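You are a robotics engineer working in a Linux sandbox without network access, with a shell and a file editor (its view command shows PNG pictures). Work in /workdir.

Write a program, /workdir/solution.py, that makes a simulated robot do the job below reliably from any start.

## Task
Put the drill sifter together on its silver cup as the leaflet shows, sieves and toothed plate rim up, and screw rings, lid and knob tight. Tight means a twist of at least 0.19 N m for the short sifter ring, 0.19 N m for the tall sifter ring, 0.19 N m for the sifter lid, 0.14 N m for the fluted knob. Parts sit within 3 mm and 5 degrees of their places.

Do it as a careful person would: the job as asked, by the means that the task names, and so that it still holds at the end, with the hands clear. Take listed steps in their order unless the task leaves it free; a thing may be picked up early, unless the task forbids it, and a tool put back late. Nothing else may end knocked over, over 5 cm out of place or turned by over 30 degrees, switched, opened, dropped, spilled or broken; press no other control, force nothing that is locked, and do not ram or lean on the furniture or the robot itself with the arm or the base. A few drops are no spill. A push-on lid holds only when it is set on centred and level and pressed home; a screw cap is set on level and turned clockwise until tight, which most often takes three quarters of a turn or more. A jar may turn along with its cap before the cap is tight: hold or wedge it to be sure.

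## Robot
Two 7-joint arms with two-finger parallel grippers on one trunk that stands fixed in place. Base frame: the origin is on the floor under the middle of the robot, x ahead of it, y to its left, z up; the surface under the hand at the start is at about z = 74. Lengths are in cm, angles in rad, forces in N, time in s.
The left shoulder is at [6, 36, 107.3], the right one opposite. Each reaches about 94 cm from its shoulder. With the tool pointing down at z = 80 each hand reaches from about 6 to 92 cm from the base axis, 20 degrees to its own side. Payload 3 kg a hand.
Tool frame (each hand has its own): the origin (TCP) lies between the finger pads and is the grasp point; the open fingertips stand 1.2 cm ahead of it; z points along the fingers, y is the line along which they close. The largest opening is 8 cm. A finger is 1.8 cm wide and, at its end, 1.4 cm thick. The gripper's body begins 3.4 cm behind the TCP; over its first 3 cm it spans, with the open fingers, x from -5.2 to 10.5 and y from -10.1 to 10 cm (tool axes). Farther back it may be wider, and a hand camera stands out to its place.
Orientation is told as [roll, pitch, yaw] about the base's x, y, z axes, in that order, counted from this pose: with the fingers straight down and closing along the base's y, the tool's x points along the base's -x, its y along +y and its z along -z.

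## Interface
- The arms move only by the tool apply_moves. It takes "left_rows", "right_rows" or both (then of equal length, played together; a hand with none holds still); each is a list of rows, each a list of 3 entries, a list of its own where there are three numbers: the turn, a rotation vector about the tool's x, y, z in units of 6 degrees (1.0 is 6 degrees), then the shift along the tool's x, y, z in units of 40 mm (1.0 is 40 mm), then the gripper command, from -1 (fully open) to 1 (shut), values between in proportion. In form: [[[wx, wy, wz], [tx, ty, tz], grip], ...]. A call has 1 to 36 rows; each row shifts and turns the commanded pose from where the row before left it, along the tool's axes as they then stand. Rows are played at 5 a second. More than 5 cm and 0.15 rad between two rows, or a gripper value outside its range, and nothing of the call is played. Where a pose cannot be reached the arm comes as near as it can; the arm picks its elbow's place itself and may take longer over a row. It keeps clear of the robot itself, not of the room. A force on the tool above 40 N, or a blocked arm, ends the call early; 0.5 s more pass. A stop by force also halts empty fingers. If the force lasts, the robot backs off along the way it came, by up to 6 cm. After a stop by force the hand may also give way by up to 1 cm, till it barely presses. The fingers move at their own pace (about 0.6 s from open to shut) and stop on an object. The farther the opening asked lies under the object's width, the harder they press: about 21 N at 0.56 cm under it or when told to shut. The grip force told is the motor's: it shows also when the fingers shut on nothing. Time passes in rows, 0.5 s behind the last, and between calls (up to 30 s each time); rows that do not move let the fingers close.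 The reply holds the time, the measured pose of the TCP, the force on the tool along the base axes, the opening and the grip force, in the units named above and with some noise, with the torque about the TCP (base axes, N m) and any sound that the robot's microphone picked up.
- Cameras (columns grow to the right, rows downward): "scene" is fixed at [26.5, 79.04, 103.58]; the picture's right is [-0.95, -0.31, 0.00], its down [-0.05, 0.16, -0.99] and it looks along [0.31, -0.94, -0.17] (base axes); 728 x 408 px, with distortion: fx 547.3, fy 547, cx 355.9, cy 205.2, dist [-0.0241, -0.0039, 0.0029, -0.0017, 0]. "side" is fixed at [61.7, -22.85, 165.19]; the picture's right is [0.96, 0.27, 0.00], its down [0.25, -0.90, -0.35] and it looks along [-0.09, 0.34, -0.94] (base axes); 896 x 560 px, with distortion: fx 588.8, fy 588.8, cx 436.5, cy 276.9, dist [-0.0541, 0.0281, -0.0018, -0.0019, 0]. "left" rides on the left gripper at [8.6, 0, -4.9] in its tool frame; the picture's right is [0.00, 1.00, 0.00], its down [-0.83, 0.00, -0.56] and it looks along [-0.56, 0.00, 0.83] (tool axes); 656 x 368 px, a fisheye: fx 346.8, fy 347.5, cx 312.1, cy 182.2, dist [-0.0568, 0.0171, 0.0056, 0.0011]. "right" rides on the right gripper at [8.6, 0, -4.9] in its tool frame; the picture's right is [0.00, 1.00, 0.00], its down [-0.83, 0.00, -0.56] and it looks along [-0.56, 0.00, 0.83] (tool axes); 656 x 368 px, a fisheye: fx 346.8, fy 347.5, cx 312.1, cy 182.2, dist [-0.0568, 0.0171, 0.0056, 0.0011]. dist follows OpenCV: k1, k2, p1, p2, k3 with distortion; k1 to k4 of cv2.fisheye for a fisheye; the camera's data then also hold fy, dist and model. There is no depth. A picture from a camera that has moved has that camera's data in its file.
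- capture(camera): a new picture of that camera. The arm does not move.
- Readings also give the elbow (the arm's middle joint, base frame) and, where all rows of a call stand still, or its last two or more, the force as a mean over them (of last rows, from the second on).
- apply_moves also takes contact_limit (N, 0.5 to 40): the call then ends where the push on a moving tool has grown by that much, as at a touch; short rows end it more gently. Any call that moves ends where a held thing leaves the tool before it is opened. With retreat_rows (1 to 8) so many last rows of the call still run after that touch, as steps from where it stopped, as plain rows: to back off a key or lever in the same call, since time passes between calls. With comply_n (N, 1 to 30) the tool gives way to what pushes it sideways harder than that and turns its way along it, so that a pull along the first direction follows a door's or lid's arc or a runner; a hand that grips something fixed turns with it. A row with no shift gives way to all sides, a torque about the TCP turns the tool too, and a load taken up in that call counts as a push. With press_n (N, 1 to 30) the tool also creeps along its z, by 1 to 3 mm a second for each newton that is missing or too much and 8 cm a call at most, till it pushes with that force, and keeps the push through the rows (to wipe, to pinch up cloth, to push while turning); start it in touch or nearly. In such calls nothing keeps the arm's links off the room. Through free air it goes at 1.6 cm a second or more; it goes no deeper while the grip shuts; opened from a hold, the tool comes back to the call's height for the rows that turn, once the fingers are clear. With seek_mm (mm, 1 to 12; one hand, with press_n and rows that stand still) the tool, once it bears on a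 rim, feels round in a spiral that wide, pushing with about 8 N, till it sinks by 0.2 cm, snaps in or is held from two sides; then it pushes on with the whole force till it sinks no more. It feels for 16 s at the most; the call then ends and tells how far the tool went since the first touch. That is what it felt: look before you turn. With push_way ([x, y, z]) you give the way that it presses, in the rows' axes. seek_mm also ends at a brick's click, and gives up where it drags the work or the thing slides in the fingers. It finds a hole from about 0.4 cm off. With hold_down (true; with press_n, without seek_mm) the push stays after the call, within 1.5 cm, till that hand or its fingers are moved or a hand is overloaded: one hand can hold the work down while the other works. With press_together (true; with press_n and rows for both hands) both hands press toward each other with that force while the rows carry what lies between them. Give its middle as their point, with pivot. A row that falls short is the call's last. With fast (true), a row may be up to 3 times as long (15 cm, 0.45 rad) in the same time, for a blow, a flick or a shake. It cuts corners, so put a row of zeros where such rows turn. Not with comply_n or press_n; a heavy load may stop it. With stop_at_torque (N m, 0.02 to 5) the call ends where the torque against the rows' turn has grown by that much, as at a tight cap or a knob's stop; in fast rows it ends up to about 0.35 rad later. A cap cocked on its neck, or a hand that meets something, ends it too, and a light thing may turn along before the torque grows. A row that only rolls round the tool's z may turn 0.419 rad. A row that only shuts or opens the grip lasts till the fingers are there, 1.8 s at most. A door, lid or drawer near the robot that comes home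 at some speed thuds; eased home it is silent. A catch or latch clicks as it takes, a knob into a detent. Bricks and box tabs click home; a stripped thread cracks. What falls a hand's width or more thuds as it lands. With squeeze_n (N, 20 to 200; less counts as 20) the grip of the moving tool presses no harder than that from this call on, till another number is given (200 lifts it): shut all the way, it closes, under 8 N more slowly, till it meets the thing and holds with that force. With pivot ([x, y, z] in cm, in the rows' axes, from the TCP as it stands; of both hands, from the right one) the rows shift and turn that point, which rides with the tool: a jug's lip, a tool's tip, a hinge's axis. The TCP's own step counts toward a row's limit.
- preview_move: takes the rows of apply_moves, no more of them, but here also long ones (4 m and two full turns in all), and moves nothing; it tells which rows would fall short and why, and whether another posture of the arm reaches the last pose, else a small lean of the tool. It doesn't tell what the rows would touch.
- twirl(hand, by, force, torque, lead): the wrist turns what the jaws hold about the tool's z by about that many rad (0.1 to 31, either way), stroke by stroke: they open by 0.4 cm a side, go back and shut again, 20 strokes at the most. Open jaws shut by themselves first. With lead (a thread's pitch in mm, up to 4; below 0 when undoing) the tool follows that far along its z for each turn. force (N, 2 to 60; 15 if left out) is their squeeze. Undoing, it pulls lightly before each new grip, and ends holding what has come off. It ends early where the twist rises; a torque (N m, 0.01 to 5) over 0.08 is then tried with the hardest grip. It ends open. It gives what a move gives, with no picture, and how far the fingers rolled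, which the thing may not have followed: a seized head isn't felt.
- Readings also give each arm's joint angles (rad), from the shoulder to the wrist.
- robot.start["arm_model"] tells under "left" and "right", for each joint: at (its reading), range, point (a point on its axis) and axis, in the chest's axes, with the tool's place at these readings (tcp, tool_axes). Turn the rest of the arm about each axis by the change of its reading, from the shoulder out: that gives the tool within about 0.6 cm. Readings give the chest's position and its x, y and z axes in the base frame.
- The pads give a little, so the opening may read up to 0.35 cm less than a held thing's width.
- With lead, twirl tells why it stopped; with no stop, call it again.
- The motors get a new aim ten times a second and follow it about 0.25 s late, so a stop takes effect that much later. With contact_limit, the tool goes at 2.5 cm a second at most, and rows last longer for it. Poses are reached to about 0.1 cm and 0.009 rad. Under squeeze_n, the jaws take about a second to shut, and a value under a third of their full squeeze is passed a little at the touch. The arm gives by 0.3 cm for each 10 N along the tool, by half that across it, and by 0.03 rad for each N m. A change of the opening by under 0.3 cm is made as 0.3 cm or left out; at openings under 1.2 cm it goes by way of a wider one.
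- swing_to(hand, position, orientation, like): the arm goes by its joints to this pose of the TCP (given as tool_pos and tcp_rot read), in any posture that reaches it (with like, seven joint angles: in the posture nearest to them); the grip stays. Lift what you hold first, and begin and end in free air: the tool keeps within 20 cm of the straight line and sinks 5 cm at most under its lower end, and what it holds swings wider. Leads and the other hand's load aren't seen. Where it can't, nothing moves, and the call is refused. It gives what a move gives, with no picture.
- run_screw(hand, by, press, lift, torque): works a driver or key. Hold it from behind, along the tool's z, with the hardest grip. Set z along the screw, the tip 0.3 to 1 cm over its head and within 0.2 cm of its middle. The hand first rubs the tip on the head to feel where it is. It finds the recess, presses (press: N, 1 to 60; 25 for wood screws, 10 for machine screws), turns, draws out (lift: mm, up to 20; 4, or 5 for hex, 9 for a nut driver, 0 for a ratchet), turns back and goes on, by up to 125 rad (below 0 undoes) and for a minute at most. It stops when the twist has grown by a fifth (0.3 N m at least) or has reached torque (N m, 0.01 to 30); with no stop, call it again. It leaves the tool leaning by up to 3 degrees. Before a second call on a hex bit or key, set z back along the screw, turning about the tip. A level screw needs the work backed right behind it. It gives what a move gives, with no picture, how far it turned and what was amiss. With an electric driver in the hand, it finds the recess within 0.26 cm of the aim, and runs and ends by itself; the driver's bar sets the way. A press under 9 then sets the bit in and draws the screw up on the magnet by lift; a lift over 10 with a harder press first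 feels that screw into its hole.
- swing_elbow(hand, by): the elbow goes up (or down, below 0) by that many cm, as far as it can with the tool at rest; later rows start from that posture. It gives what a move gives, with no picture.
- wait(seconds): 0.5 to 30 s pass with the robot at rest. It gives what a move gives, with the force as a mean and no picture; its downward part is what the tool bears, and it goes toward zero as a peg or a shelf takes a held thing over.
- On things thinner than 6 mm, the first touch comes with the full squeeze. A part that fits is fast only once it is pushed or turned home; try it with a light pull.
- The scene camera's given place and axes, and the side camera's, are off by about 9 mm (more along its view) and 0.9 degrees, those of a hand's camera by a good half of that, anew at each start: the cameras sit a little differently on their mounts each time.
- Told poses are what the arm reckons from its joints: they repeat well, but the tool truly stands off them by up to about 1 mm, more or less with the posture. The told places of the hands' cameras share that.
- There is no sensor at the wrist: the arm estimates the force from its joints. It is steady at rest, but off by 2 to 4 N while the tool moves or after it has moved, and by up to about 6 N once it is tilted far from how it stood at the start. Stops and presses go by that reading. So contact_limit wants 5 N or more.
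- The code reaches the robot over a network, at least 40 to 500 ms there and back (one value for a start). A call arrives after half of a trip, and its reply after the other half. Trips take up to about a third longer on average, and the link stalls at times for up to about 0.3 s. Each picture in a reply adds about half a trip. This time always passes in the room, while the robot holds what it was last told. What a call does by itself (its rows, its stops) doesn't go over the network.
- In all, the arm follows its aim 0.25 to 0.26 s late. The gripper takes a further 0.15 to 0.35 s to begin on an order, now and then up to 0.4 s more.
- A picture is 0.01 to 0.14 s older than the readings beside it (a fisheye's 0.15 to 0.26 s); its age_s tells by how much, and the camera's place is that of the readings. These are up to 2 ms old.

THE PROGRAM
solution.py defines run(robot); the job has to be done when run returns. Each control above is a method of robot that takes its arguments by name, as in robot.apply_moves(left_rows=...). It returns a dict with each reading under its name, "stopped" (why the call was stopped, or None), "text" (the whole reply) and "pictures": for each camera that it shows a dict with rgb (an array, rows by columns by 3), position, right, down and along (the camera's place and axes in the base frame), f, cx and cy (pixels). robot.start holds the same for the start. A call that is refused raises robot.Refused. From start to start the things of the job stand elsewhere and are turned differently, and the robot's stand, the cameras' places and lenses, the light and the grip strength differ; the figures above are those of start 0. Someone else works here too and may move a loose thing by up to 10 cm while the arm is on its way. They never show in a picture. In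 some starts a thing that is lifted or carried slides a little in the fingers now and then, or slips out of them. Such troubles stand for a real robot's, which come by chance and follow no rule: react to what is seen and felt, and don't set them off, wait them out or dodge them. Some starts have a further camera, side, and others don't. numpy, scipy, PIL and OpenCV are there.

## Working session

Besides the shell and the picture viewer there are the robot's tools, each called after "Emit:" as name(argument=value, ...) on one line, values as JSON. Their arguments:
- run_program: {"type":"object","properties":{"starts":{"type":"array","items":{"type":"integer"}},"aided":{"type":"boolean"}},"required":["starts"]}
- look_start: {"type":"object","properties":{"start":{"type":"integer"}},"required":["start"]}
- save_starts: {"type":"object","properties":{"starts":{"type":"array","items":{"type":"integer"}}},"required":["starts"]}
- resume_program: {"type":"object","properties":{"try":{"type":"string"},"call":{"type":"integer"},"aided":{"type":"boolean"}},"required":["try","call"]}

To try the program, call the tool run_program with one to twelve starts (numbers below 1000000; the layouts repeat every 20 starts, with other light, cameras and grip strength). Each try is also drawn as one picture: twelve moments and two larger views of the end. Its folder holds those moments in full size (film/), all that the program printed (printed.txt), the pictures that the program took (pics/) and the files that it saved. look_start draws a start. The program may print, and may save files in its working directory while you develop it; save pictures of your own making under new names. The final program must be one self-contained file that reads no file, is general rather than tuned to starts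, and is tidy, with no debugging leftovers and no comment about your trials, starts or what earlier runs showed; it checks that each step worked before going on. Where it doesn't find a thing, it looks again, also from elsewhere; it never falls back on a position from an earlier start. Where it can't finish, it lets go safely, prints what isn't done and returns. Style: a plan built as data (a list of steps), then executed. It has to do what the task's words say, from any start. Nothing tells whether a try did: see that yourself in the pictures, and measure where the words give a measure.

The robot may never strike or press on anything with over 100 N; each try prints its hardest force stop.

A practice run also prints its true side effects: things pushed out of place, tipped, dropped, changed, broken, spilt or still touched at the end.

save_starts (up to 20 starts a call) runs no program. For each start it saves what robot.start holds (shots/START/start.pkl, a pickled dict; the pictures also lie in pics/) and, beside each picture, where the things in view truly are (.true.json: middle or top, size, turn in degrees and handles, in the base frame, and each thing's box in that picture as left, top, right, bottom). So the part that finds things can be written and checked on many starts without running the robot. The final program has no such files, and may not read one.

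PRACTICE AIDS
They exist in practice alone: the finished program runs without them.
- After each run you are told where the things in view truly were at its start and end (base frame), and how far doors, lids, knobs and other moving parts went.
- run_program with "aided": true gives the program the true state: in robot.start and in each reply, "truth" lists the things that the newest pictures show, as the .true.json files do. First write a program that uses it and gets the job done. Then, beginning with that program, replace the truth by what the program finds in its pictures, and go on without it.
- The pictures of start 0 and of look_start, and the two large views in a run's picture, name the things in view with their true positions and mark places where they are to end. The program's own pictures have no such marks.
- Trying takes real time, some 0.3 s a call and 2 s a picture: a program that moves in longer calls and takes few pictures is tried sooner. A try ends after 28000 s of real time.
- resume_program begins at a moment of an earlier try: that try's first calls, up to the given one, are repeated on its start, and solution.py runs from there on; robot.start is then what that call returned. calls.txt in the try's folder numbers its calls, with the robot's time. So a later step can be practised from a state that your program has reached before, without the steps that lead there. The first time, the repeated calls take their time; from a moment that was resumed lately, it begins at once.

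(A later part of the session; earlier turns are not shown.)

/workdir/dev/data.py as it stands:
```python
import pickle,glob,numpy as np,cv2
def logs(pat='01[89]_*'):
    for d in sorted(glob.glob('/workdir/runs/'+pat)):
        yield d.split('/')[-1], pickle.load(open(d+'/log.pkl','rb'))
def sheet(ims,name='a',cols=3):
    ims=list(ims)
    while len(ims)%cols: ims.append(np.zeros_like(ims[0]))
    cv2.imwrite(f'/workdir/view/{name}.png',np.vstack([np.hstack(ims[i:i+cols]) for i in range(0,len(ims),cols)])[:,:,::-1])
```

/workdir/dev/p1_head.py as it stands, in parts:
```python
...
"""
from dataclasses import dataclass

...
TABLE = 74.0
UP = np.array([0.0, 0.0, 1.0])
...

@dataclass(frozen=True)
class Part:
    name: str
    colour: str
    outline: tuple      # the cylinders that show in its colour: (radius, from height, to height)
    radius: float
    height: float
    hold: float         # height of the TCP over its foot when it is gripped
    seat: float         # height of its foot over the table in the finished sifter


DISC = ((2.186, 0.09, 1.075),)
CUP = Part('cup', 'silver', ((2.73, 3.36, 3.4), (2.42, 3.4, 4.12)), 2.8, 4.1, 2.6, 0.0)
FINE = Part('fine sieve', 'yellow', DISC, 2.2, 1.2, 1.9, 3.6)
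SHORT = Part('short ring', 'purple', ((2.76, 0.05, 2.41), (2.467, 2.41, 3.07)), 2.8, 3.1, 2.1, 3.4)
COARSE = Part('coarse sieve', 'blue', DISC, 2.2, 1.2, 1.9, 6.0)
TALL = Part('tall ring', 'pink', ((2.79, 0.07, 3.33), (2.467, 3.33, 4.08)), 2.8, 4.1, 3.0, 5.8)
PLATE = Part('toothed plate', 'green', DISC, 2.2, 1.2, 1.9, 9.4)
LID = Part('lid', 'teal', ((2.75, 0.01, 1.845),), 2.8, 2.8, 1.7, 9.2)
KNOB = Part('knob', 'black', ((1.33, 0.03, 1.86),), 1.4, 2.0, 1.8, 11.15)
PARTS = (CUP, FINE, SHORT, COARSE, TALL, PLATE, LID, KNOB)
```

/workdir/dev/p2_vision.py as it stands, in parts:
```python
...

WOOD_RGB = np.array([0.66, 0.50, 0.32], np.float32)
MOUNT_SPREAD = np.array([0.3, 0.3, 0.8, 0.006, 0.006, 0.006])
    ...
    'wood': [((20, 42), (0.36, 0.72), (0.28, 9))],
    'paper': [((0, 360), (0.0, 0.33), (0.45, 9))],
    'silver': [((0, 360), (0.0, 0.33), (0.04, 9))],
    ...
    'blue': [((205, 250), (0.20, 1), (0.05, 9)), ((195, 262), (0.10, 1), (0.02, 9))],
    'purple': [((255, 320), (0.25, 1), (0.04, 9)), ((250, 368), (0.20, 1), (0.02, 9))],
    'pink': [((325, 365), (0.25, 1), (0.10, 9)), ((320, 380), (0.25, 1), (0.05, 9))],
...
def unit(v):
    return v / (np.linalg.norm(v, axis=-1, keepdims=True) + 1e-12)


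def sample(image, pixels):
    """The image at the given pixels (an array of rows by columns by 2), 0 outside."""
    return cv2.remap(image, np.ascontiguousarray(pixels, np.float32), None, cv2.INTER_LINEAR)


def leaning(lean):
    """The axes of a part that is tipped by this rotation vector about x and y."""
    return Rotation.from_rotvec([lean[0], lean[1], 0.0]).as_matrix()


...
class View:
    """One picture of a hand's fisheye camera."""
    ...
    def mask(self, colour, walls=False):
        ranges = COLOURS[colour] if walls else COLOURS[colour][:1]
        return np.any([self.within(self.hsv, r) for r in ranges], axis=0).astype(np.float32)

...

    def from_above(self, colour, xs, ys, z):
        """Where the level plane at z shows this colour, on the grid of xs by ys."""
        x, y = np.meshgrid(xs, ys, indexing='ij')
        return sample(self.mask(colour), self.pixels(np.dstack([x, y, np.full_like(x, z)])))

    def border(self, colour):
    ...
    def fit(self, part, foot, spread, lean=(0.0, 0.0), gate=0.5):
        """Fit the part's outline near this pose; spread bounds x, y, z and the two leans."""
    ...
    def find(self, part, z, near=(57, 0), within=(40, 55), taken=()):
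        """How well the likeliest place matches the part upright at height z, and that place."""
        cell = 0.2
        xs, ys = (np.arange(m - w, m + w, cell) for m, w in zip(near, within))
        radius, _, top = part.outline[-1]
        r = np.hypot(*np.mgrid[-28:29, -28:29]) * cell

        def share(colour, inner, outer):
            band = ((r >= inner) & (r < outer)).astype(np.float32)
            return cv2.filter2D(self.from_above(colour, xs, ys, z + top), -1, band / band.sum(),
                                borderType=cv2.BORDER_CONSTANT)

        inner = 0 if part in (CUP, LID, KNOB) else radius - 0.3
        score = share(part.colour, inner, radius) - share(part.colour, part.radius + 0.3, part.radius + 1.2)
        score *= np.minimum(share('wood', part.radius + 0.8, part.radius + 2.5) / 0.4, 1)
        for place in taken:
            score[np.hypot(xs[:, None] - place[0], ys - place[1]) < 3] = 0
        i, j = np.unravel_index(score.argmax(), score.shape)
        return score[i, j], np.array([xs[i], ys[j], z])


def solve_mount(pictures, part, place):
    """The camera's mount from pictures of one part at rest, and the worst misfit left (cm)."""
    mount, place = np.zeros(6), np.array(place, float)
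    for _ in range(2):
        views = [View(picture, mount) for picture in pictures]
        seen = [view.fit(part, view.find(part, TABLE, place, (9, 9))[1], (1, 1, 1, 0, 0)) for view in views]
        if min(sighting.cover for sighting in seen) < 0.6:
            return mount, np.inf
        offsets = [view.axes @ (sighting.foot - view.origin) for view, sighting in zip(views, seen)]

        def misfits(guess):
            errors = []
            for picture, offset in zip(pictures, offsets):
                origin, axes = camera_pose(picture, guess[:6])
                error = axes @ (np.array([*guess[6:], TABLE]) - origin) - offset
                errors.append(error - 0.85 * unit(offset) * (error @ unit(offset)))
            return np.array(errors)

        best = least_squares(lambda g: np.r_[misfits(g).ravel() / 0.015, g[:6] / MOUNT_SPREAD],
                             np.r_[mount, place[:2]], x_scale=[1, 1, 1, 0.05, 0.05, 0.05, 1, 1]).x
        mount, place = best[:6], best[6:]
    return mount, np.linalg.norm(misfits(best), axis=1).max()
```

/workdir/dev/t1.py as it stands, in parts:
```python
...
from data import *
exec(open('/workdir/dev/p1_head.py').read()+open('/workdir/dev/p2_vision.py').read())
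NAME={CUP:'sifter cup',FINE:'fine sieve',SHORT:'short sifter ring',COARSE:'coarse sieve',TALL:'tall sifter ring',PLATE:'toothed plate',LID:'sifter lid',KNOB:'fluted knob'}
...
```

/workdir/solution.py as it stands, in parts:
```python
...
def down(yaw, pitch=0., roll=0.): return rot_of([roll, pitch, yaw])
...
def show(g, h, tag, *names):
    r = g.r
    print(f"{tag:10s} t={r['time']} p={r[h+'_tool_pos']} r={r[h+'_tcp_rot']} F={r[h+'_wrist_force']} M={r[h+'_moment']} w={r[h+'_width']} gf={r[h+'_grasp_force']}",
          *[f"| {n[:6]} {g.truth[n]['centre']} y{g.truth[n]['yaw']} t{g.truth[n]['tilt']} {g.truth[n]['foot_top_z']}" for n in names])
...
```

```bash
cd /workdir/dev; sed -i "s/((250, 368), (0.20, 1)/((250, 378), (0.20, 1)/" p2_vision.py
python - <<'E'
s=open('p2_vision.py').read()
s=s.replace("def solve_mount(pictures, part, place):","def solve_mount(pictures, part, foot):").replace("mount, place = np.zeros(6), np.array(place, float)","mount, place = np.zeros(6), foot[:2]").replace("view.find(part, TABLE, place, (9, 9))","view.find(part, foot[2], place, (9, 9))").replace("[*guess[6:], TABLE]","[*guess[6:], foot[2]]").replace("np.r_[mount, place[:2]]","np.r_[mount, place]")
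s=s.replace('''    def from_above(self, colour, xs, ys, z):
        """Where the level plane at z shows this colour, on the grid of xs by ys."""
        x, y = np.meshgrid(xs, ys, indexing='ij')
        return sample(self.mask(colour), self.pixels(np.dstack([x, y, np.full_like(x, z)])))
''','''    def in_frame(self, origin, axes):
        """The same view with its places told in another frame."""
        other = copy.copy(self)
        other.origin, other.axes = (self.origin - origin) @ axes, self.axes @ axes
        return other

    def from_above(self, colours, xs, ys, z):
        """Where the level plane at z shows each of these colours, on the grid of xs by ys."""
        x, y = np.meshgrid(xs, ys, indexing='ij')
        pixels = self.pixels(np.dstack([x, y, np.full_like(x, z)]))
        return [sample(self.mask(colour), pixels) for colour in colours]
''')
s=s.replace('''        def share(colour, inner, outer):
            band = ((r >= inner) & (r < outer)).astype(np.float32)
            return cv2.filter2D(self.from_above(colour, xs, ys, z + top), -1, band / band.sum(),
                                borderType=cv2.BORDER_CONSTANT)
''','''        own, wood = self.from_above((part.colour, 'wood'), xs, ys, z + top)

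        def share(seen, inner, outer):
            band = ((r >= inner) & (r < outer)).astype(np.float32)
            return cv2.filter2D(seen, -1, band / band.sum(), borderType=cv2.BORDER_CONSTANT)
''').replace("r = np.hypot(*np.mgrid[-28:29, -28:29]) * cell\n\n","r = np.hypot(*np.mgrid[-28:29, -28:29]) * cell\n")
s=s.replace("share(part.colour, inner, radius) - share(part.colour,","share(own, inner, radius) - share(own,").replace("share('wood',","share(wood,")
s=s.replace('''        for place in taken:
            score[np.hypot(xs[:, None] - place[0], ys - place[1]) < 3] = 0
''','''        for x, y, extent in taken:
            score[np.hypot(xs[:, None] - x, ys - y) < extent] = 0
''')
s=s.replace("    'paper':","    'table': [((22, 40), (0.40, 0.68), (0.42, 9))],\n    'paper':")
s+='''

def find_table(views):
    """The outline of the table's top, as far as the views show it."""
    xs, ys = np.arange(15, 105, 0.5), np.arange(-60, 65, 0.5)
    seen = np.max([view.from_above(['table'], xs, ys, TABLE)[0] for view in views], axis=0) > 0.5
    seen = cv2.morphologyEx(seen.astype(np.uint8), cv2.MORPH_OPEN, np.ones((7, 7)))
    shapes = cv2.findContours(seen, cv2.RETR_EXTERNAL, cv2.CHAIN_APPROX_SIMPLE)[0]
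    if not shapes:
        return None
    corners = cv2.convexHull(max(shapes, key=cv2.contourArea))[:, 0]
    return np.float32(np.c_[xs[corners[:, 1]], ys[corners[:, 0]]])


def find_leaflet(views):
    """The two ends of the leaflet's front edge (as wide as it may be, if partly hidden), or None."""
    xs, ys = np.arange(40, 100, 0.25), np.arange(-55, 60, 0.5)
    edge = np.zeros((len(xs) - 8, len(ys)), bool)
    for view in views:
        wood, paper = view.from_above(('wood', 'paper'), xs, ys, TABLE)
        edge |= (wood[:-8] > 0.5) & (cv2.blur(paper, (5, 5))[8:] > 0.8)
    rows, columns = np.nonzero(edge)
    points = np.c_[xs[rows + 4], ys[columns]]
    best = (0, None, None)
    for angle in np.arange(-0.35, 0.36, 0.02):
        depth, along = (points @ about_z(angle)[:2, :2]).T
        for line in np.arange(45, 95, 0.5):
            close = np.abs(depth - line) < 0.8
            covered = np.unique(np.round(along[close]))
            if len(covered) >= best[0]:
                counts = np.searchsorted(covered, covered + LEAFLET_WIDTH + 2) - np.arange(len(covered))
                if len(covered) and counts.max() + close.sum() * 1e-4 > best[0]:
                    span = covered[counts.argmax():][:counts.max()]
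                    best = (counts.max() + close.sum() * 1e-4, angle, (np.median(depth[close]), span))
    if best[0] < 15:
        return None
    line, span = best[2]
    ends = (min(span[0], span[-1] - LEAFLET_WIDTH), max(span[-1], span[0] + LEAFLET_WIDTH))
    return np.array([[line, end] for end in ends]) @ about_z(best[1])[:2, :2].T
'''
s=s.replace('''def leaning(lean):''','''def about_z(angle):
    return Rotation.from_rotvec([0.0, 0.0, angle]).as_matrix()


def leaning(lean):''').replace("WOOD_RGB = np","LEAFLET_WIDTH = 42.0\nWOOD_RGB = np")
open('p2_vision.py','w').write(s)
s=open('p1_head.py').read().replace("from dataclasses import dataclass","import copy\nfrom dataclasses import dataclass, replace")
s=s.replace('''    seat: float         # height of its foot over the table in the finished sifter
''','''    seat: float         # height of its foot over the table in the finished sifter
    thread: Thread = None
''').replace('''@dataclass(frozen=True)
class Part:''','''@dataclass(frozen=True)
class Thread:
    turns: float        # from the first touch to tight
    twist: float        # N m that count as tight
    face: float         # height over the part's foot of the face that the fingertips drive
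    spread: float       # the opening that puts the fingertips on that face


@dataclass(frozen=True)
class Part:''')
s=s.replace("2.8, 3.1, 2.1, 3.4)","2.8, 3.1, 2.1, 3.4,\n             Thread(3, 0.19, 3.1, 3.6))").replace("2.8, 4.1, 3.0, 5.8)","2.8, 4.1, 3.0, 5.8,\n            Thread(3, 0.19, 4.1, 3.6))").replace("2.8, 2.8, 1.7, 9.2)","2.8, 2.8, 1.7, 9.2, Thread(3, 0.19, 2.0, 4.0))").replace("1.4, 2.0, 1.8, 11.15)","1.4, 2.0, 1.8, 11.15, Thread(6, 0.14, 2.0, 1.6))")
s+='''THREAD_DEPTH = 0.6      # by this much a screwed part sinks from its first touch
SEAT_DEPTH = 0.5        # so deep a disc lies in the neck under it

PLAN = [
    ('survey', None),
    ('lay_in', FINE),
    ('screw_on', SHORT),
    ('lay_in', COARSE),
    ('screw_on', TALL),
    ('lay_in', PLATE),
    ('screw_on', LID),
    ('screw_on', KNOB),
]


class Trouble(Exception):
    """A step did not go as it should; it may be tried again."""
'''
open('p1_head.py','w').write(s)
E
cat > p3_move.py <<'E'


# ---------------------------------------------------------------- moving
# A pose is [x, y, z, yaw, lean about x, lean about y]; with no lean the fingers point down.

FINGERS_DOWN = np.diag([-1.0, 1.0, -1.0])
FINGERTIP = 1.22        # from the TCP to the ends of the fingers
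REACH = 76.0            # from the shoulder, with the fingers down
ROLL_SPAN = 2.6         # the wrist rolls this far to either side of its middle
GIVE = 0.055            # cm that the aim must go deeper for each N of push


def pose(place, yaw, lean=(0.0, 0.0)):
    return np.array([*place, yaw, *lean], float)


def frame(of):
    """The hand's own axes at a pose: z up along the fingers, x away from its camera."""
    return leaning(of[4:]) @ about_z(of[3])


def raised(of, by):
    return of + pose(UP * by, 0)


def distance(a, b):
    return np.hypot(a[0] - b[0], a[1] - b[1])


class Hand:
    def __init__(self, robot, side):
        self.robot, self.side = robot, side
        self.sign = 1 if side == 'left' else -1
        self.shoulder = np.array([6.0, 36.0 * self.sign])
        self.rest = pose((35, 48 * self.sign, 108), 0)
        self.reading = robot.start
        self.aim = self.measured()      # the commanded pose, which the rows go on from
        self.opening = 8.0
        self.rows = []
        self.mount = np.zeros(6)
        self.calibrated = False

    def read(self, name):
        return self.reading[f'{self.side}_{name}']

    def bearing(self, place):
        return np.arctan2(place[1] - self.shoulder[1], place[0] - self.shoulder[0])

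    def yaws(self, place):
        """The lowest and the highest yaw that the wrist allows over a place."""
        middle = self.bearing(place) - 0.78 * self.sign
        return middle - ROLL_SPAN, middle + ROLL_SPAN

    def reaches(self, place):
        return 22 <= distance(place, self.shoulder) <= REACH

    def measured(self):
        place = self.read('tool_pos')
        axes = Rotation.from_euler('xyz', self.read('tcp_rot')).as_matrix()
        lean = (unit(np.cross(UP, axes[:, 2])) * np.arccos(min(axes[2, 2], 1.0)))[:2]
        level = leaning(lean).T @ axes
        middle = np.mean(self.yaws(place))
        yaw = middle + (np.arctan2(level[1, 0], level[0, 0]) - middle + np.pi) % (2 * np.pi) - np.pi
        return pose(place, yaw, lean)

    def add(self, goal, step=4.5, turn=0.14):
        """Add rows that go straight to a pose."""
        start, way = self.aim, goal - self.aim
        count = max(np.linalg.norm(way[:3]) / step, (abs(way[3]) + np.linalg.norm(way[4:])) / turn)
        count = int(np.ceil(count - 1e-6))
        for i in range(1, count + 1):
            after = start + way * i / count
            axes = frame(self.aim) @ FINGERS_DOWN
            spin = Rotation.from_matrix(axes.T @ frame(after) @ FINGERS_DOWN).as_rotvec(degrees=True)
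            shift = (after - self.aim)[:3] @ axes
            self.rows.append([np.round(spin / 6, 6).tolist(), np.round(shift / 4, 6).tolist(),
                              1 - self.opening / 4])
            self.aim = after

    def add_roll(self, yaw, turn=0.41):
        self.add(pose(self.aim[:3], yaw, self.aim[4:]), turn=turn)

    def add_rest(self, count=1):
        self.rows += [[[0, 0, 0], [0, 0, 0], 1 - self.opening / 4]] * count

    def add_grip(self, opening):
        self.opening = opening
        self.add_rest()

    def play(self, **options):
        """Play the rows that were added; gives the reason if they were stopped."""
        rows, self.rows = self.rows, []
        for i in range(0, len(rows), 36):
            self.reading = self.robot.apply_moves(**{f'{self.side}_rows': rows[i:i + 36]}, **options)
            if self.reading['stopped']:
                self.aim = self.measured()
                return self.reading['stopped']
        return None

    def finish(self):
        """Play the rows that were added, which must run to their end."""
        stopped = self.play()
        if stopped:
            raise Trouble(f'the {self.side} hand was stopped: {stopped}')

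    def move(self, *goals, step=4.5):
        """Go through free air by way of these poses, and come to rest."""
        for goal in goals:
            self.add(goal, step)
        self.add_rest()
        self.finish()
        error = self.measured() - self.aim
        if np.linalg.norm(error[:3]) > 1 or np.linalg.norm(error[3:]) > 0.1:
            self.aim = self.measured()
            raise Trouble(f'the {self.side} hand fell short')
        self.aim = self.aim + error / 3

    def feel_down(self, near, depth):
        """Go to a pose, then slowly down by depth at most; tells whether something was touched."""
        self.add(near, step=0.5)
        self.add(raised(near, -depth), step=0.12)
        return self.play(contact_limit=6) is not None

    def picture(self):
        return self.robot.capture(camera=self.side)['pictures'][self.side]

    def look(self):
        return View(self.picture(), self.mount)


@dataclass
class Grasp:
    """How a part sits in the fingers: its foot and lean in the hand's own axes."""
    part: Part
    foot: np.ndarray
    lean: np.ndarray
    bias: np.ndarray    # by how much the outline fit misjudged those when it was taken

    def pose(self, place, yaw):
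        """The hand's pose that stands the part upright with its foot at a place."""
        goal = pose(place, yaw, -about_z(yaw)[:2, :2] @ self.lean)
        goal[:3] -= frame(goal) @ self.foot
        return goal

    def place(self, hand_pose):
        return hand_pose[:3] + frame(hand_pose) @ self.foot


# ---------------------------------------------------------------- keeping clear
# Obstacles are upright posts: rows of [x, y, radius, height of the top].

def leaflet_posts(edge):
    """The leaflet leans back from its front edge by 30 degrees."""
    along = unit(edge[1] - edge[0])
    back = np.array([along[1], -along[0]])
    return [(*(point + back * depth), 2.0, TABLE + min(26.5, 1.73 * depth))
            for point in np.linspace(*edge, 24) for depth in (0.8, *np.arange(2, 20, 1.5))]


def clearance(poses, opening, posts, load=None):
    """For each pose, the least gap between the posts and the hand with what it holds."""
    half = opening / 2
    boxes = [  # x from, x to, y from, y to (on either side), underside; in the hand's own axes
        (-0.9, 0.9, half, half + 1.4, -FINGERTIP),
        (-1.2, 1.2, half, half + 3.0, 1.0),
        (-3.3, 3.3, 0, 10.2, 3.4),
        (-11.4, 5.3, 0, 3.5, 3.4),
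        (-7.0, 10.5, 0, 6.0, 10.2),
    ]
    if load:
        boxes.append((-load.radius, load.radius, 0, load.radius, -load.hold))
    poses, posts = np.atleast_2d(poses)[:, None], np.reshape(posts, (-1, 4))
    dx, dy = posts[:, 0] - poses[..., 0], posts[:, 1] - poses[..., 1]
    cos, sin = np.cos(poses[..., 3]), np.sin(poses[..., 3])
    x, y = cos * dx + sin * dy, np.abs(cos * dy - sin * dx)
    gaps = [np.maximum(np.hypot(x - np.clip(x, x0, x1), y - np.clip(y, y0, y1)) - posts[:, 2],
                       poses[..., 2] + underside - posts[:, 3]) for x0, x1, y0, y1, underside in boxes]
    return np.min(gaps, axis=(0, 2), initial=99.0)


def along_route(route):
    """Poses at short steps along a route of poses."""
    return np.vstack([np.linspace(a, b, 2 + int(np.linalg.norm(b[:3] - a[:3]) + 10 * abs(b[3] - a[3])))
                      for a, b in zip(route, route[1:])])
E
cat > p4_job.py <<'E'


# ---------------------------------------------------------------- the job

LOOK_HEIGHT = 5.0       # over the grip, for a close look
CARRY_HEIGHT = 5.5      # of a carried part's foot over the table
HOVER = 1.5             # of a carried part's foot over the stack
RUN_PUSH, TIGHT_PUSH = 14.0, 30.0   # the push holds the cup on the table against the twist
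SEARCH_ORDER = (SHORT, LID, COARSE, FINE, PLATE, TALL, CUP, KNOB)   # the least mistakable first
SHARPEST = (PLATE, COARSE, LID, TALL, SHORT, FINE, CUP, KNOB)       # the best outline first
VANTAGES = [  # x, y toward the hand's own side, z, pitch
    [(46, 20, 108, 0.33), (50, 20, 108, 0.0), (50, -12, 108, 0.0), (46, -12, 108, 0.33)],
    [(38, 4, 106, 0.35), (55, 4, 105, 0.25), (55, 32, 105, 0.25), (38, 32, 106, 0.35)],
    [(44, -22, 112, 0.15), (60, -8, 108, 0.35), (62, 18, 108, 0.35)],
]


def disc_in_neck(part):
    """A disc as it shows in its seat, where the neck hides its lower part."""
    radius, _, top = part.outline[0]
    return replace(part, outline=((radius, SEAT_DEPTH, top),))


def gap_for(part):
    """The opening with which the fingers pass a part."""
    return 2 * part.radius + 1.4


class Job:
    def __init__(self, robot):
        self.hands = [Hand(robot, 'left'), Hand(robot, 'right')]
        self.hand = self.hands[0]       # the one at work; the other rests
        self.built = [CUP]              # the stack, from the bottom up
        self.places = {}                # of the cup and the loose parts
        self.grasp = None
        self.stack_seen_by = None
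        self.table = None
        self.furniture = []

    # ------------------------------------------------------------ the room

    @property
    def site(self):
        return self.places[CUP][:2]

    def stack_top(self, built=None):
        top = (built or self.built)[-1]
        return TABLE + top.seat + top.height

    def loose(self):
        return [part for part in self.places if part not in self.built]

    def posts(self, without=None, site=None, built=None):
        """The obstacles as they are, or as they would be with another site or a taller stack."""
        built = built or self.built
        posts = [(*self.places[part][:2], part.radius, self.places[part][2] + part.height)
                 for part in self.loose() if part != without and part not in built]
        if CUP in self.places and without not in built:
            posts.append((*(self.site if site is None else site), CUP.radius, self.stack_top(built)))
        return self.furniture + posts

    def on_table(self, place):
        """How far a place lies inside the table's edge."""
        return cv2.pointPolygonTest(self.table, (float(place[0]), float(place[1])), True)

    def travel(self, goal, without=None):
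        """Take the hand, with what it holds, to a pose by a way that is clear."""
        hand, load = self.hand, self.grasp and self.grasp.part
        start, posts = hand.aim, self.posts(load or without)
        opening = 2 * load.radius if load else hand.opening
        over_stack = self.stack_top() + HOVER + (load.hold if load else FINGERTIP)

        def level(of, z):
            return raised(of, max(z - of[2], 0))

        routes = [[start, goal]] if distance(start, goal) < 3 and abs(start[3] - goal[3]) < 0.3 else []
        length = distance(start, goal)
        if load and length > 3:
            low = TABLE + CARRY_HEIGHT + load.hold
            climb, top = (start + (goal - start) * max(1 - d / length, 0) for d in (14, 8))
            climb[2], top[2] = start[2], goal[2]
            routes.append([start] + [level(p, low) for p in (start, climb, top, goal)] + [goal])
        for z in over_stack + np.array([0, 4, 9, 16]):
            up, over = level(start, z), level(goal, z)
            back = (min(start[0], goal[0]) - 10, (start[1] + goal[1]) / 2, z)
            routes.append([start, up, over, goal])
            routes.append([start, up, pose(back, start[3]), pose(back, goal[3]), over, goal])
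        wanted = min(1.0, clearance([start, goal], opening, posts, load).min() - 0.05)
        gaps = [min(clearance(along_route(r), opening, posts, load).min(), wanted) for r in routes]
        hand.move(*routes[int(np.argmax(gaps))][1:], step=3.5 if load else 4.5)

    def best_yaw(self, hand, part, place, posts, liked):
        """The yaw for gripping a part that leaves room and is near the one liked, and that room."""
        yaws = np.linspace(*hand.yaws(place), 53)
        gaps = clearance([pose(place + UP * part.hold, yaw) for yaw in yaws], gap_for(part), posts)
        best = np.argmax(np.minimum(gaps, 2.0) - 0.3 * np.abs(yaws - liked))
        return yaws[best], gaps[best]

    def choose_grip(self, part, site, built=None):
        """The hand and yaw that can take a part and bring it to the site, with the room left."""
        place = self.places[part]
        on_stack = part != CUP and distance(place, self.site) < 2 and place[2] > TABLE + 2
        posts = self.posts(part, site, built)
        choices = []
        for hand in self.hands:
            if hand.reaches(place) and hand.reaches(site):
                yaw, room = self.best_yaw(hand, part, place, posts[:-1] if on_stack else posts,
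                                          hand.bearing(site))
                stretch = max(distance(place, hand.shoulder), distance(site, hand.shoulder), 70)
                choices.append((min(room, 1.5) + 0.4 * (hand is self.hand) - 0.1 * stretch, hand, yaw, room))
        return max(choices, key=lambda choice: choice[0])[1:] if choices else (None, 0.0, -9.0)

    # ------------------------------------------------------------ looking

    def use(self, hand):
        """Give the work to this hand."""
        if hand is not self.hand:
            self.travel(self.hand.rest)
            self.hand = hand
        if not hand.calibrated:
            self.calibrate()

    def taken(self, part, others):
        return [(*self.places[other][:2], max(other.radius + part.radius - 0.5, 4.2))
                for other in others if other != part and other in self.places]

    def spot_parts(self, views, parts, refuted=()):
        """Note where the views show these parts on the table; gives those that they don't show."""
        missing, known = [], [part for part in self.places if part not in parts]
        for part in (part for part in SEARCH_ORDER if part in parts):
            taken = self.taken(part, known) + [(*place[:2], 2.5) for place in refuted]
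            low, high = self.table.min(0) - 2, self.table.max(0) + 2
            low[1] = max(low[1], -44)
            found = [(*view.find(part, TABLE, (low + high) / 2, (high - low) / 2, taken), view) for view in views]
            found = [(score - 0.004 * distance(place, view.origin), place) for score, place, view in found
                     if score > (0.25 if part.outline == DISC else 0.5) and self.on_table(place) > -1.5]
            if found:
                self.places[part] = max(found, key=lambda one: one[0])[1]
                known.append(part)
            else:
                missing.append(part)
        return missing

    def overviews(self, vantages):
        views = []
        for x, y, z, pitch in vantages:
            self.travel(pose((x, y * self.hand.sign, z), 0, (0, pitch)))
            views.append(self.hand.look())
        return views

    def survey(self):
        """Find the table, the leaflet and the parts."""
        self.hands[1].move(self.hands[1].rest)
        views, missing, leaflet = [], PARTS, None
        for vantages in VANTAGES:
            views += self.overviews(vantages)
            self.table, leaflet = find_table(views), find_leaflet(views)
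            if self.table is not None:
                missing = self.spot_parts(views, PARTS)
            if leaflet is not None and not missing:
                break
        if CUP in missing:
            raise Trouble('the cup was not found')
        cabinet = [(x, self.table[:, 1].max() + 9, 2.0, TABLE + 8) for x in range(20, 100, 2)]
        self.furniture = cabinet + ([] if leaflet is None else leaflet_posts(leaflet))

    def search(self, part):
        """Look for a part that is not where it was, first near that place, then everywhere."""
        hand, last = self.hand, self.places.pop(part, None)
        raise Trouble('lost')

    def close_look(self, part, place, yaw):
        self.travel(pose(place + UP * (part.hold + LOOK_HEIGHT), yaw))
        return self.hand.look()

    def sight(self, view, part, near, taken=()):
        """The part standing upright at the height of near and not far from it, or None."""
        score, foot = view.find(part, near[2], near[:2], (13, 13), taken)
        seen = view.fit(part, foot, (1, 1, 0.02, 0, 0))
        return seen if score > 0.25 and seen.cover > 0.55 else None

    def calibrate(self):
        """Find how the hand's camera sits, from pictures of one part taken round about it."""
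        hand = self.hand
        for part in SHARPEST:
            if part not in self.places or not hand.reaches(self.places[part]) or len(self.built) > 1 and part == CUP:
                continue
            foot, posts = self.places[part], self.posts()
            low, high = hand.yaws(foot)
            poses = []
            for turn, aside, height in ((0, 0, 16), (-1.2, 0, 8), (0, -5, 8), (0, 5, 8), (1.2, 0, 8)):
                wanted = np.clip(hand.bearing(foot) / 2 + turn, low, high)
                options = [pose(foot + about_z(yaw) @ (0, aside, height + lift), yaw)
                           for lift in (0, 3, 7) for yaw in np.linspace(wanted, wanted - turn * 0.5, 4)]
                poses += [p for p in options if hand.reaches(p) and clearance(p, 8, posts)[0] > 1.5][:1]
            if len(poses) < 4 or np.ptp([p[3] for p in poses]) < 1.3:
                continue
            pictures = []
            for goal in poses:
                self.travel(goal)
                pictures.append(hand.picture())
            mount, misfit = solve_mount(pictures, part, foot)
            if misfit < 0.06:
                hand.mount, hand.calibrated = mount, True
                return
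        raise Trouble(f'the {hand.side} camera could not be calibrated')

    def landmark(self):
        """The topmost part of the stack as it shows, and the height of its foot."""
        top = self.built[-1]
        return disc_in_neck(top) if top.outline == DISC else top, TABLE + top.seat

    def look_at_stack(self):
        """Find the stack's place exactly, from straight above."""
        part, z = self.landmark()
        for _ in range(3):
            near = np.array([*self.site, z])
            seen = self.sight(self.close_look(part, near, self.hand.bearing(near)), part, near)
            if not seen:
                break
            self.places[CUP] = np.array([*seen.foot[:2], TABLE])
            if distance(seen.foot, near) < 1.0:
                self.stack_seen_by = self.hand
                return
            if not self.hand.reaches(self.site):
                raise Trouble('the stack was moved')
        self.search(CUP)

    def look_at_grasp(self, view):
        """Note how the part sits in the fingers now."""
        hand, grasp = self.hand, self.grasp
        if abs(hand.read('width') - 2 * grasp.part.radius) > 0.6:
            raise Trouble(f'the {grasp.part.name} has slipped')
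        now = hand.measured()
        seen = view.in_frame(now[:3], frame(now)).fit(
            grasp.part, grasp.foot + grasp.bias[:3], (0.5, 0.2, 0.5, 0, 0.15), grasp.lean + grasp.bias[3:], 0.6)
        if seen.cover < 0.3:
            raise Trouble(f'the {grasp.part.name} is not seen in the fingers')
        return np.r_[seen.foot - grasp.foot, seen.lean - grasp.lean] - grasp.bias

    def follow_slide(self, view):
        slide = self.look_at_grasp(view)
        if np.linalg.norm(slide[:3]) > 0.08 or abs(slide[4]) > 0.04:
            self.grasp.foot = self.grasp.foot + slide[:3] * (1, 0, 1)
            self.grasp.lean = self.grasp.lean + slide[3:] * (0, abs(slide[4]) > 0.03)

    # ------------------------------------------------------------ handling

    def take(self, part, site):
        """Grip a part with a hand that can bring it to the site."""
        for _ in range(5):
            if part not in self.places:
                self.search(part)
            hand, yaw, room = self.choose_grip(part, site)
            if room < 0.3:
                raise Trouble(f'there is no room to take the {part.name}')
            self.use(hand)
            if part != CUP and self.stack_seen_by is not hand:
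                self.look_at_stack()
                site = self.site
            near, hand.opening = self.places[part], gap_for(part)
            view = self.close_look(part, near, yaw)
            seen = self.sight(view, part, near, self.taken(part, self.places) if part == KNOB else ())
            if not seen:
                self.search(part)
                continue
            self.places[part] = seen.foot
            if distance(seen.foot, near) < 1.5 and self.close_fingers(part, seen.foot, yaw):
                return
        raise Trouble(f'the {part.name} could not be gripped')

    def close_fingers(self, part, foot, yaw):
        hand, grip = self.hand, pose(foot + UP * part.hold, yaw)
        above = raised(grip, LOOK_HEIGHT)
        hand.add(raised(grip, max(part.height - part.hold + FINGERTIP + 0.6, 1.5)), step=1.5)
        hand.finish()
        hand.add(grip, step=0.5)
        if not hand.play(contact_limit=8):
            hand.add_rest()
            hand.add_grip(0)
            hand.finish()
            if abs(hand.read('width') + 0.08 - 2 * part.radius) < 0.25:
                now = hand.measured()
                self.grasp = Grasp(part, (foot - now[:3]) @ frame(now) * (1, 0, 1), np.zeros(2), np.zeros(5))
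                self.grasp.bias = self.look_at_grasp(hand.look())
                return True
        hand.add_grip(gap_for(part))
        hand.move(above)
        return False

    def release(self):
        """Open the fingers, and note the part where they leave it."""
        hand, part = self.hand, self.grasp.part
        self.places[part] = self.grasp.place(hand.measured())
        self.grasp = None
        hand.add_grip(gap_for(part))

    def set_down(self, place, yaw):
        """Stand what is held on the table."""
        hand, part = self.hand, self.grasp.part
        self.travel(self.grasp.pose((*place[:2], TABLE + 2), yaw))
        self.follow_slide(hand.look())
        hand.feel_down(self.grasp.pose((*place[:2], TABLE + 0.3), yaw), 1.0)
        self.release()
        self.places[part][2] = TABLE
        hand.move(raised(hand.aim, LOOK_HEIGHT))

    def room_at(self, site):
        """The least room that the rest of the job would have with the stack at this site."""
        spin = [pose((*site, self.stack_top() + 1.2), yaw) for yaw in np.linspace(-np.pi, np.pi, 32)]
        rooms = [clearance(spin, 7, self.posts(CUP)).min(), self.on_table(site) - 3.5]
        for i in range(len(self.built), len(PARTS)):
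            if PARTS[i] in self.places:
                rooms.append(self.choose_grip(PARTS[i], site, PARTS[:i])[2])
        return min(rooms)

    def make_room(self):
        """Move the stack if the rest of the job can't be done where it stands."""
        if self.room_at(self.site) > (1.0 if len(self.built) == 1 else 0.4):
            return
        sites = [np.array([x, y], float) for x in range(30, 76, 2) for y in range(-30, 31, 2)]
        sites = [site for site in sites if self.on_table(site) > 6
                 and any(hand.reaches(site) and hand.reaches(self.site) for hand in self.hands)]

        def appeal(site):
            spacing = min([distance(site, self.places[part]) for part in self.loose()] + [13])
            stretch = max([distance(site, hand.shoulder) for hand in self.hands] + [70])
            return spacing - 0.5 * stretch - 0.08 * distance(site, self.site)

        sites = sorted(sites, key=appeal, reverse=True)[:80]
        site = sites[int(np.argmax([min(self.room_at(site), 1.3) for site in sites]))]
        self.take(CUP, site)
        posts = self.posts(CUP)
        self.set_down(site, self.best_yaw(self.hand, CUP, np.array([*site, TABLE]), posts, self.hand.aim[3])[0])
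        self.stack_seen_by = None

    def seat(self, part):
        """Fetch a part and set it on the stack; it stays in the fingers."""
        self.make_room()
        self.take(part, self.site)
        hand = self.hand
        touch = TABLE + part.seat + (THREAD_DEPTH if part.thread else 0)
        for _ in range(4):
            yaw = hand.bearing(self.site)
            self.travel(self.grasp.pose((*self.site, self.stack_top() + HOVER), yaw))
            view = hand.look()
            self.follow_slide(view)
            if self.stack_offset(view) > 0.25:
                raise Trouble('the stack was moved')
            hand.add(self.grasp.pose((*self.site, self.stack_top() + 0.8), yaw), step=0.5)
            touched = hand.feel_down(self.grasp.pose((*self.site, self.stack_top() + 0.2), yaw),
                                     self.stack_top() + 0.2 - touch + 0.6)
            view = hand.look()
            self.follow_slide(view)
            height = self.grasp.place(hand.measured())[2] - touch
            if touched and abs(height) < 0.18:
                return
            hand.move(raised(hand.aim, self.stack_top() + HOVER - touch))
        raise Trouble(f'the {part.name} does not go into its seat')

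    def stack_offset(self, view):
        """How far from its known place the view shows the stack."""
        base = [part for part in self.built if part.outline != DISC][-1]
        seen = view.fit(base, (*self.site, TABLE + base.seat), (0.3, 0.3, 0.02, 0, 0), gate=0.4)
        return distance(seen.foot, self.site) if seen.cover > 0.15 else np.inf

    def lay_in(self, part):
        """Lay a sieve or the plate into the neck at the top of the stack."""
        self.seat(part)
        self.release()
        near = np.array([*self.site, TABLE + part.seat])
        view = self.close_look(part, near, self.hand.bearing(near))
        seen = view.fit(disc_in_neck(part), near, (0.5, 0.5, 0.3, 0.1, 0.1))
        if seen.cover < 0.55 or abs(seen.foot[2] - near[2]) > 0.22 or np.linalg.norm(seen.lean) > 0.07:
            self.places[part] = seen.foot
            raise Trouble(f'the {part.name} does not lie in its seat')
        self.built.append(part)
        self.places[CUP][:2] = view.fit(disc_in_neck(part), near, (0.5, 0.5, 0.02, 0, 0)).foot[:2]
        del self.places[part]

    def screw_on(self, part):
        """Set a ring, the lid or the knob on the stack and screw it tight."""
        self.seat(part)
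        hand, thread = self.hand, part.thread
        low, high = hand.yaws(self.site)
        foot, yaw = self.grasp.place(hand.aim), hand.aim[3]
        hand.add(raised(hand.aim, -8 * GIVE), step=0.25)
        turned = min(yaw - low, 2.5)
        for angle in np.linspace(yaw, yaw - turned, int(turned / 0.13) + 2)[1:]:
            hand.add(self.grasp.pose(foot - UP * 8 * GIVE, angle))
        hand.add(raised(hand.aim, 7 * GIVE), step=0.25)
        hand.finish()
        self.release()

        face = pose((*self.site, foot[2] + thread.face + FINGERTIP), hand.aim[3])
        hand.add(raised(face, 0.7), step=1.5)
        hand.opening = thread.spread
        hand.add_roll(high)
        hand.add_rest(2)
        hand.finish()
        idle = hand.read('wrist_force')[2]
        if not hand.feel_down(raised(hand.aim, -0.4), 1.2):
            raise Trouble(f'the {part.name} is not on the stack')
        touch = hand.aim[2]
        while turned < thread.turns * 2 * np.pi + 0.5:
            touch = self.stroke(touch, RUN_PUSH, high - low, 0.3, idle)
            turned += high - low
        for _ in range(3):
            touch = self.stroke(touch, TIGHT_PUSH, 2.0, 0.1, idle)
            twist = hand.read('moment')[2]
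            hand.add(pose((*self.site, touch + 0.4), hand.aim[3]), step=0.45)
            hand.add_rest(3)
            hand.finish()
            if twist - hand.read('moment')[2] > thread.twist:
                break
        self.built.append(part)
        del self.places[part]
        hand.opening = 8
        self.look_at_stack()

    def stroke(self, touch, push, angle, pace, idle):
        """Press the fingertips on the part and turn clockwise; gives the height of touch after it."""
        hand = self.hand
        high = hand.yaws(self.site)[1]
        if high - hand.aim[3] > 0.05:
            hand.add(pose((*self.site, touch + 0.4), hand.aim[3]), step=0.5)
            hand.add_roll(high)
        hand.add(pose((*self.site, touch - push * GIVE), high), step=0.4)
        hand.add_roll(high - angle, pace)
        hand.add_rest(3)
        hand.finish()
        return hand.aim[2] + (hand.read('wrist_force')[2] - idle) * GIVE

    def let_go(self):
        """After a trouble: stand what is still held on the table, and lift the hand."""
        hand = self.hand
        hand.rows, hand.aim = [], hand.measured()
        if self.grasp:
            part = self.grasp.part
            if abs(hand.read('width') - 2 * part.radius) < 0.6:
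                self.set_down(self.places[part], hand.aim[3])
            else:
                self.release()
                self.places[part][2] = TABLE
        hand.move(raised(hand.aim, 3))


def run(robot):
    job = Job(robot)
    for index, (action, part) in enumerate(PLAN):
        for _ in range(1):
            try:
                getattr(job, action)(*([part] if part else []))
                break
            except Trouble as trouble:
                print(f'{action}: {trouble}')
        else:
            return
    job.travel(job.hand.rest)
E
cat > wrap.py <<'E'


# ======================================================== development wrapper
import pickle as _pk, sys as _sys, traceback as _tb
_N = {'cup':'sifter cup','fine sieve':'fine sieve','short ring':'short sifter ring','coarse sieve':'coarse sieve','tall ring':'tall sifter ring','toothed plate':'toothed plate','lid':'sifter lid','knob':'fluted knob'}
class _Robot:
    def __init__(s, robot):
        s.robot=robot; s.start=robot.start; s.Refused=robot.Refused; s.T={}; s.log=[]; s.n=0; s.time=0; s.job=None; s.note(robot.start); s.last=robot.start
    def note(s, r):
        for t in r.get('truth') or []:
            o=s.T.get(t['name']); s.T[t['name']]=t
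            held=s.job and s.job.grasp and _N[s.job.grasp.part.name]==t['name']
            if o and not held and np.linalg.norm(np.subtract(o['centre'],t['centre']))>.75: print(f"   ~ call {s.n}: {t['name']} {o['centre']} -> {t['centre']} tilt {t['tilt']}")
    def where(s): return [f.name for f in _tb.extract_stack() if f.name not in('wrapped','where','capture','apply_moves','<module>','run','_inner','play','finish','look','picture')][-3:]
    def apply_moves(s, **k):
        s.n+=1; r=s.robot.apply_moves(**k); s.time=r['time']; s.note(r); s.last=r
        s.log.append(dict(n=s.n,kind='move',at=s.where(),r={a:b for a,b in r.items() if a not in('text','truth')},T=dict(s.T),aim=s.job and s.job.hand.aim.copy(),side=s.job and s.job.hand.side))
        odd=[l for l in r['text'].split('\n') if 'sound' in l or 'reach' in l or 'short' in l]
        if odd or r['stopped'] and 'contact_limit' not in k: print(f'   ! call {s.n} {s.where()}',r['stopped'],odd)
        return r
    def capture(s, **k):
        s.n+=1; r=s.robot.capture(**k); s.note(r); j=s.job
        p=dict(r['pictures'][k['camera']]); p['rgb']=cv2.imencode('.png',p['rgb'])[1]
        s.log.append(dict(n=s.n,kind='pic',at=s.where(),pic=p,T=dict(s.T),mount=j.hand.mount.copy(),side=j.hand.side,tool=j.hand.measured(),built=[q.name for q in j.built],site=j.places.get(CUP,np.zeros(3)).copy(),
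            grasp=j.grasp and (j.grasp.part.name,j.grasp.foot.copy(),j.grasp.lean.copy(),j.grasp.bias.copy())))
        return r
    def __getattr__(s, a): return getattr(s.robot, a)
_R=None
def _f(v,k=2): return np.round(np.asarray(v,float),k).tolist()
def _t(p):
    t=_R.T.get(_N[p.name]); return f"{p.name[:6]}{t['centre'][:2]} z{t['foot_top_z'][0]} t{t['tilt']} y{t['yaw']:.0f}" if t else ''
def _rel(a,b):
    return round((_R.T[_N[a.name]]['yaw']-_R.T[_N[b.name]]['yaw']+180)%360-180) if _R.T else 0
_UNDER={SHORT:CUP,TALL:SHORT,LID:TALL,KNOB:LID}; _REL0={}
def _hook(cls,name,after):
    if not hasattr(cls,name): return
    f=getattr(cls,name)
    def wrapped(*a,**k):
        r=f(*a,**k)
        try: after(r,*a,**k)
        except Exception as e: print('hook',name,repr(e))
        return r
    setattr(cls,name,wrapped)
def _p(tag,*a): print(f'[{_R.n} t{_R.time:.0f}] {tag}',*a)
def _h(j): h=j.hand; return f"z{h.read('tool_pos')[2]} aim{h.aim[2]:.2f} F{h.read('wrist_force')[2]} M{h.read('moment')[2]}"
def _next(j): return PARTS[min(len(j.built),7)]
def _seat(r,j,p,*a):
    if p in _UNDER: _REL0[p]=_rel(p,_UNDER[p])
    _p('seat',j.hand.side,_h(j),'est',_f(j.grasp.place(j.hand.measured())),_t(p),_t(CUP))
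def _slack(p): return f"{p.name[:4]}{(_rel(p,_UNDER[p])-_REL0[p]+180)%360-180:+d}" if p in _REL0 else ''
_hook(Job,'survey',lambda r,j,*a:_p('survey',*[f"{p.name[:5]}{_f(j.places[p][:2],1)}" + (f"e{distance(j.places[p],_R.T[_N[p.name]]['centre']):.1f}" if _N[p.name] in _R.T else '') for p in j.places],'leaf',_f(j.furniture[40][:2],1) if len(j.furniture)>40 else None,_f(j.furniture[-13][:2],1),_R.T.get('leaflet',{}).get('centre')))
_hook(Job,'calibrate',lambda r,j:_p('cal',j.hand.side,_f(j.hand.mount[:3]),_f(np.degrees(j.hand.mount[3:]))))
_hook(Job,'close_fingers',lambda r,j,p,f,*a,**k:_p('grip',j.hand.side,p.name,r,_f(f),_t(p),'w',j.hand.read('width'),j.hand.read('grasp_force'),j.grasp and _f(j.grasp.bias)))
_hook(Job,'look_at_grasp',lambda r,j,v:(np.linalg.norm(r[:3])>.06 or abs(r[4])>.03) and j.grasp.bias.any() and _p('  slide',_f(r),_t(j.grasp.part)))
_hook(Job,'stack_offset',lambda r,j,v:r>.12 and _p('  stack off',round(r,2)))
_hook(Job,'set_down',lambda r,j,*a:_p('set down',_f(a[0]),_t(CUP)))
_hook(Job,'seat',_seat)
_hook(Job,'stroke',lambda r,j,*a,**k:_p('  stroke',_h(j),f'touch{r:.2f}',_t(_next(j)),_slack(_next(j)),_t(CUP)))
_hook(Job,'lay_in',lambda r,j,p:_p('DONE',_t(p),'site',_f(j.site),_t(CUP)))
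_hook(Job,'screw_on',lambda r,j,p:_p('DONE',_t(p),*map(_slack,_REL0),'site',_f(j.site),_t(CUP)))
_init=Job.__init__
def _newinit(j,robot): _init(j,robot); _R.job=j
Job.__init__=_newinit
_inner=run
def run(robot):
    global _R
    _R=_Robot(robot)
    import io,contextlib
    out=io.StringIO()
    with contextlib.redirect_stdout(out):
        try: _inner(_R)
        except Exception: print(_tb.format_exc())
        print('END',*map(_slack,_REL0),[p.name[:5] for p in _R.job.built])
    open('dev.txt','w').write(out.getvalue()); _pk.dump(_R.log,open('dev.pkl','wb'))
    print(out.getvalue().strip().split('\n')[-1])
E
cat > build.sh <<'E'
#!/bin/bash
cd /workdir/dev; cat p1_head.py p2_vision.py p3_move.py p4_job.py > main.py
if [ "$1" = final ]; then cp main.py ../solution.py; else cat main.py $1 wrap.py > ../solution.py; fi
python -m pyflakes main.py 2>/dev/null; python -c "exec(open('/workdir/solution.py').read())"
E
chmod +x build.sh; ./build.sh
sed -i "s#exec(open('/workdir/dev/p1_head.py').read()+open('/workdir/dev/p2_vision.py').read())#from main import *#" t1.py
cat > t6.py <<'E'
from t1 import *
for n,L in logs():
    T={}
    for t,c,r in L[::-1]: T.update({a['name']:a for a in r['truth']})
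    V=[View(r['pictures'][c],np.zeros(6)) for t,c,r in L[:2]]
    t0=time.time(); tb=find_table(V); lf=find_leaflet(V)
    class Rb: start={h+k:v for h in('left','right') for k,v in(('_tool_pos',[50,0,100]),('_tcp_rot',[0,0,0]))}
    j=Job(Rb); j.table=tb; miss=j.spot_parts(V,PARTS)
    c=T['leaflet']['centre']
    j.furniture=[(x, tb[:, 1].max() + 9, 2.0, TABLE + 8) for x in range(20, 100, 2)]+(leaflet_posts(lf) if lf is not None else [])
    print(n[9:],tb.min(0),tb.max(0),None if lf is None else (lf-[[c[0]-9.65,c[1]-21],[c[0]-9.65,c[1]+21]]).round(1).tolist(),T['leaflet']['yaw'],[p.name for p in miss],[p.name for p in j.places if distance(j.places[p],T[NAME[p]]['centre'])>2.5],'room %.1f'%j.room_at(j.site),'%.1fs'%(time.time()-t0))
E
python t6.py
```

```text
1 [ 29.5 -60. ] [84.  31.5] [[-0.1, -0.9], [1.2, 0.0]] -92.0 [] [] room 0.0 0.7s
15 [ 35. -60.] [88.5 25.5] [[0.7, -0.7], [0.3, 0.3]] -90.0 [] [] room -9.0 0.7s
3 [ 45. -60.] [98.5 46. ] [[-0.1, 0.3], [2.0, 1.3]] -90.0 [] [] room -9.0 0.7s
7 [ 35. -60.] [89.5 41.5] [[-0.6, -0.4], [1.5, 0.6]] -93.0 [] [] room 0.8 0.7s
20 [ 39. -60.] [90.  32.5] [[0.8, -0.6], [-0.5, 0.4]] -90.0 [] [] room -9.0 0.6s
22 [ 40. -60.] [94.  45.5] [[0.3, 0.6], [0.7, 1.6]] -90.0 [] ['knob'] room 0.4 0.7s
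24 [ 45. -60.] [96.  31.5] [[1.1, 0.6], [0.7, 1.6]] -91.0 [] [] room 1.2 0.6s
26 [ 39. -60.] [94.5 26.5] [[0.9, -1.3], [-0.4, -0.3]] -88.0 [] [] room 0.7 0.6s
28 [ 29. -60.] [84.  40.5] [[-0.1, -0.8], [0.4, 0.2]] -90.0 [] [] room 0.2 0.7s
29 [ 44.5 -60. ] [99. 43.] [[0.4, 2.0], [1.7, 3.0]] -91.0 [] [] room 1.4 0.7s
30 [ 45. -60.] [100.   37.5] [[-0.0, 0.3], [3.0, 1.2]] -93.0 [] [] room 1.7 0.7s
32 [ 44. -60.] [100.5  35.5] [[0.8, 0.6], [0.4, 1.6]] -90.0 [] ['knob'] room 0.9 0.7s
33 [ 34.5 -60. ] [88. 37.] [[-0.2, -0.1], [0.3, 0.9]] -91.0 [] [] room 0.9 0.7s
34 [ 44. -60.] [99.  37.5] [[-0.2, -2.0], [1.1, -1.0]] -90.0 [] [] room 0.5 0.7s
36 [ 39. -60.] [93.  31.5] [[0.0, 0.1], [-0.4, 1.1]] -90.0 [] [] room -0.8 0.6s
38 [ 39.5 -60. ] [95.  31.5] [[0.9, -1.5], [1.4, -0.5]] -92.0 [] [] room -0.2 0.7s
```

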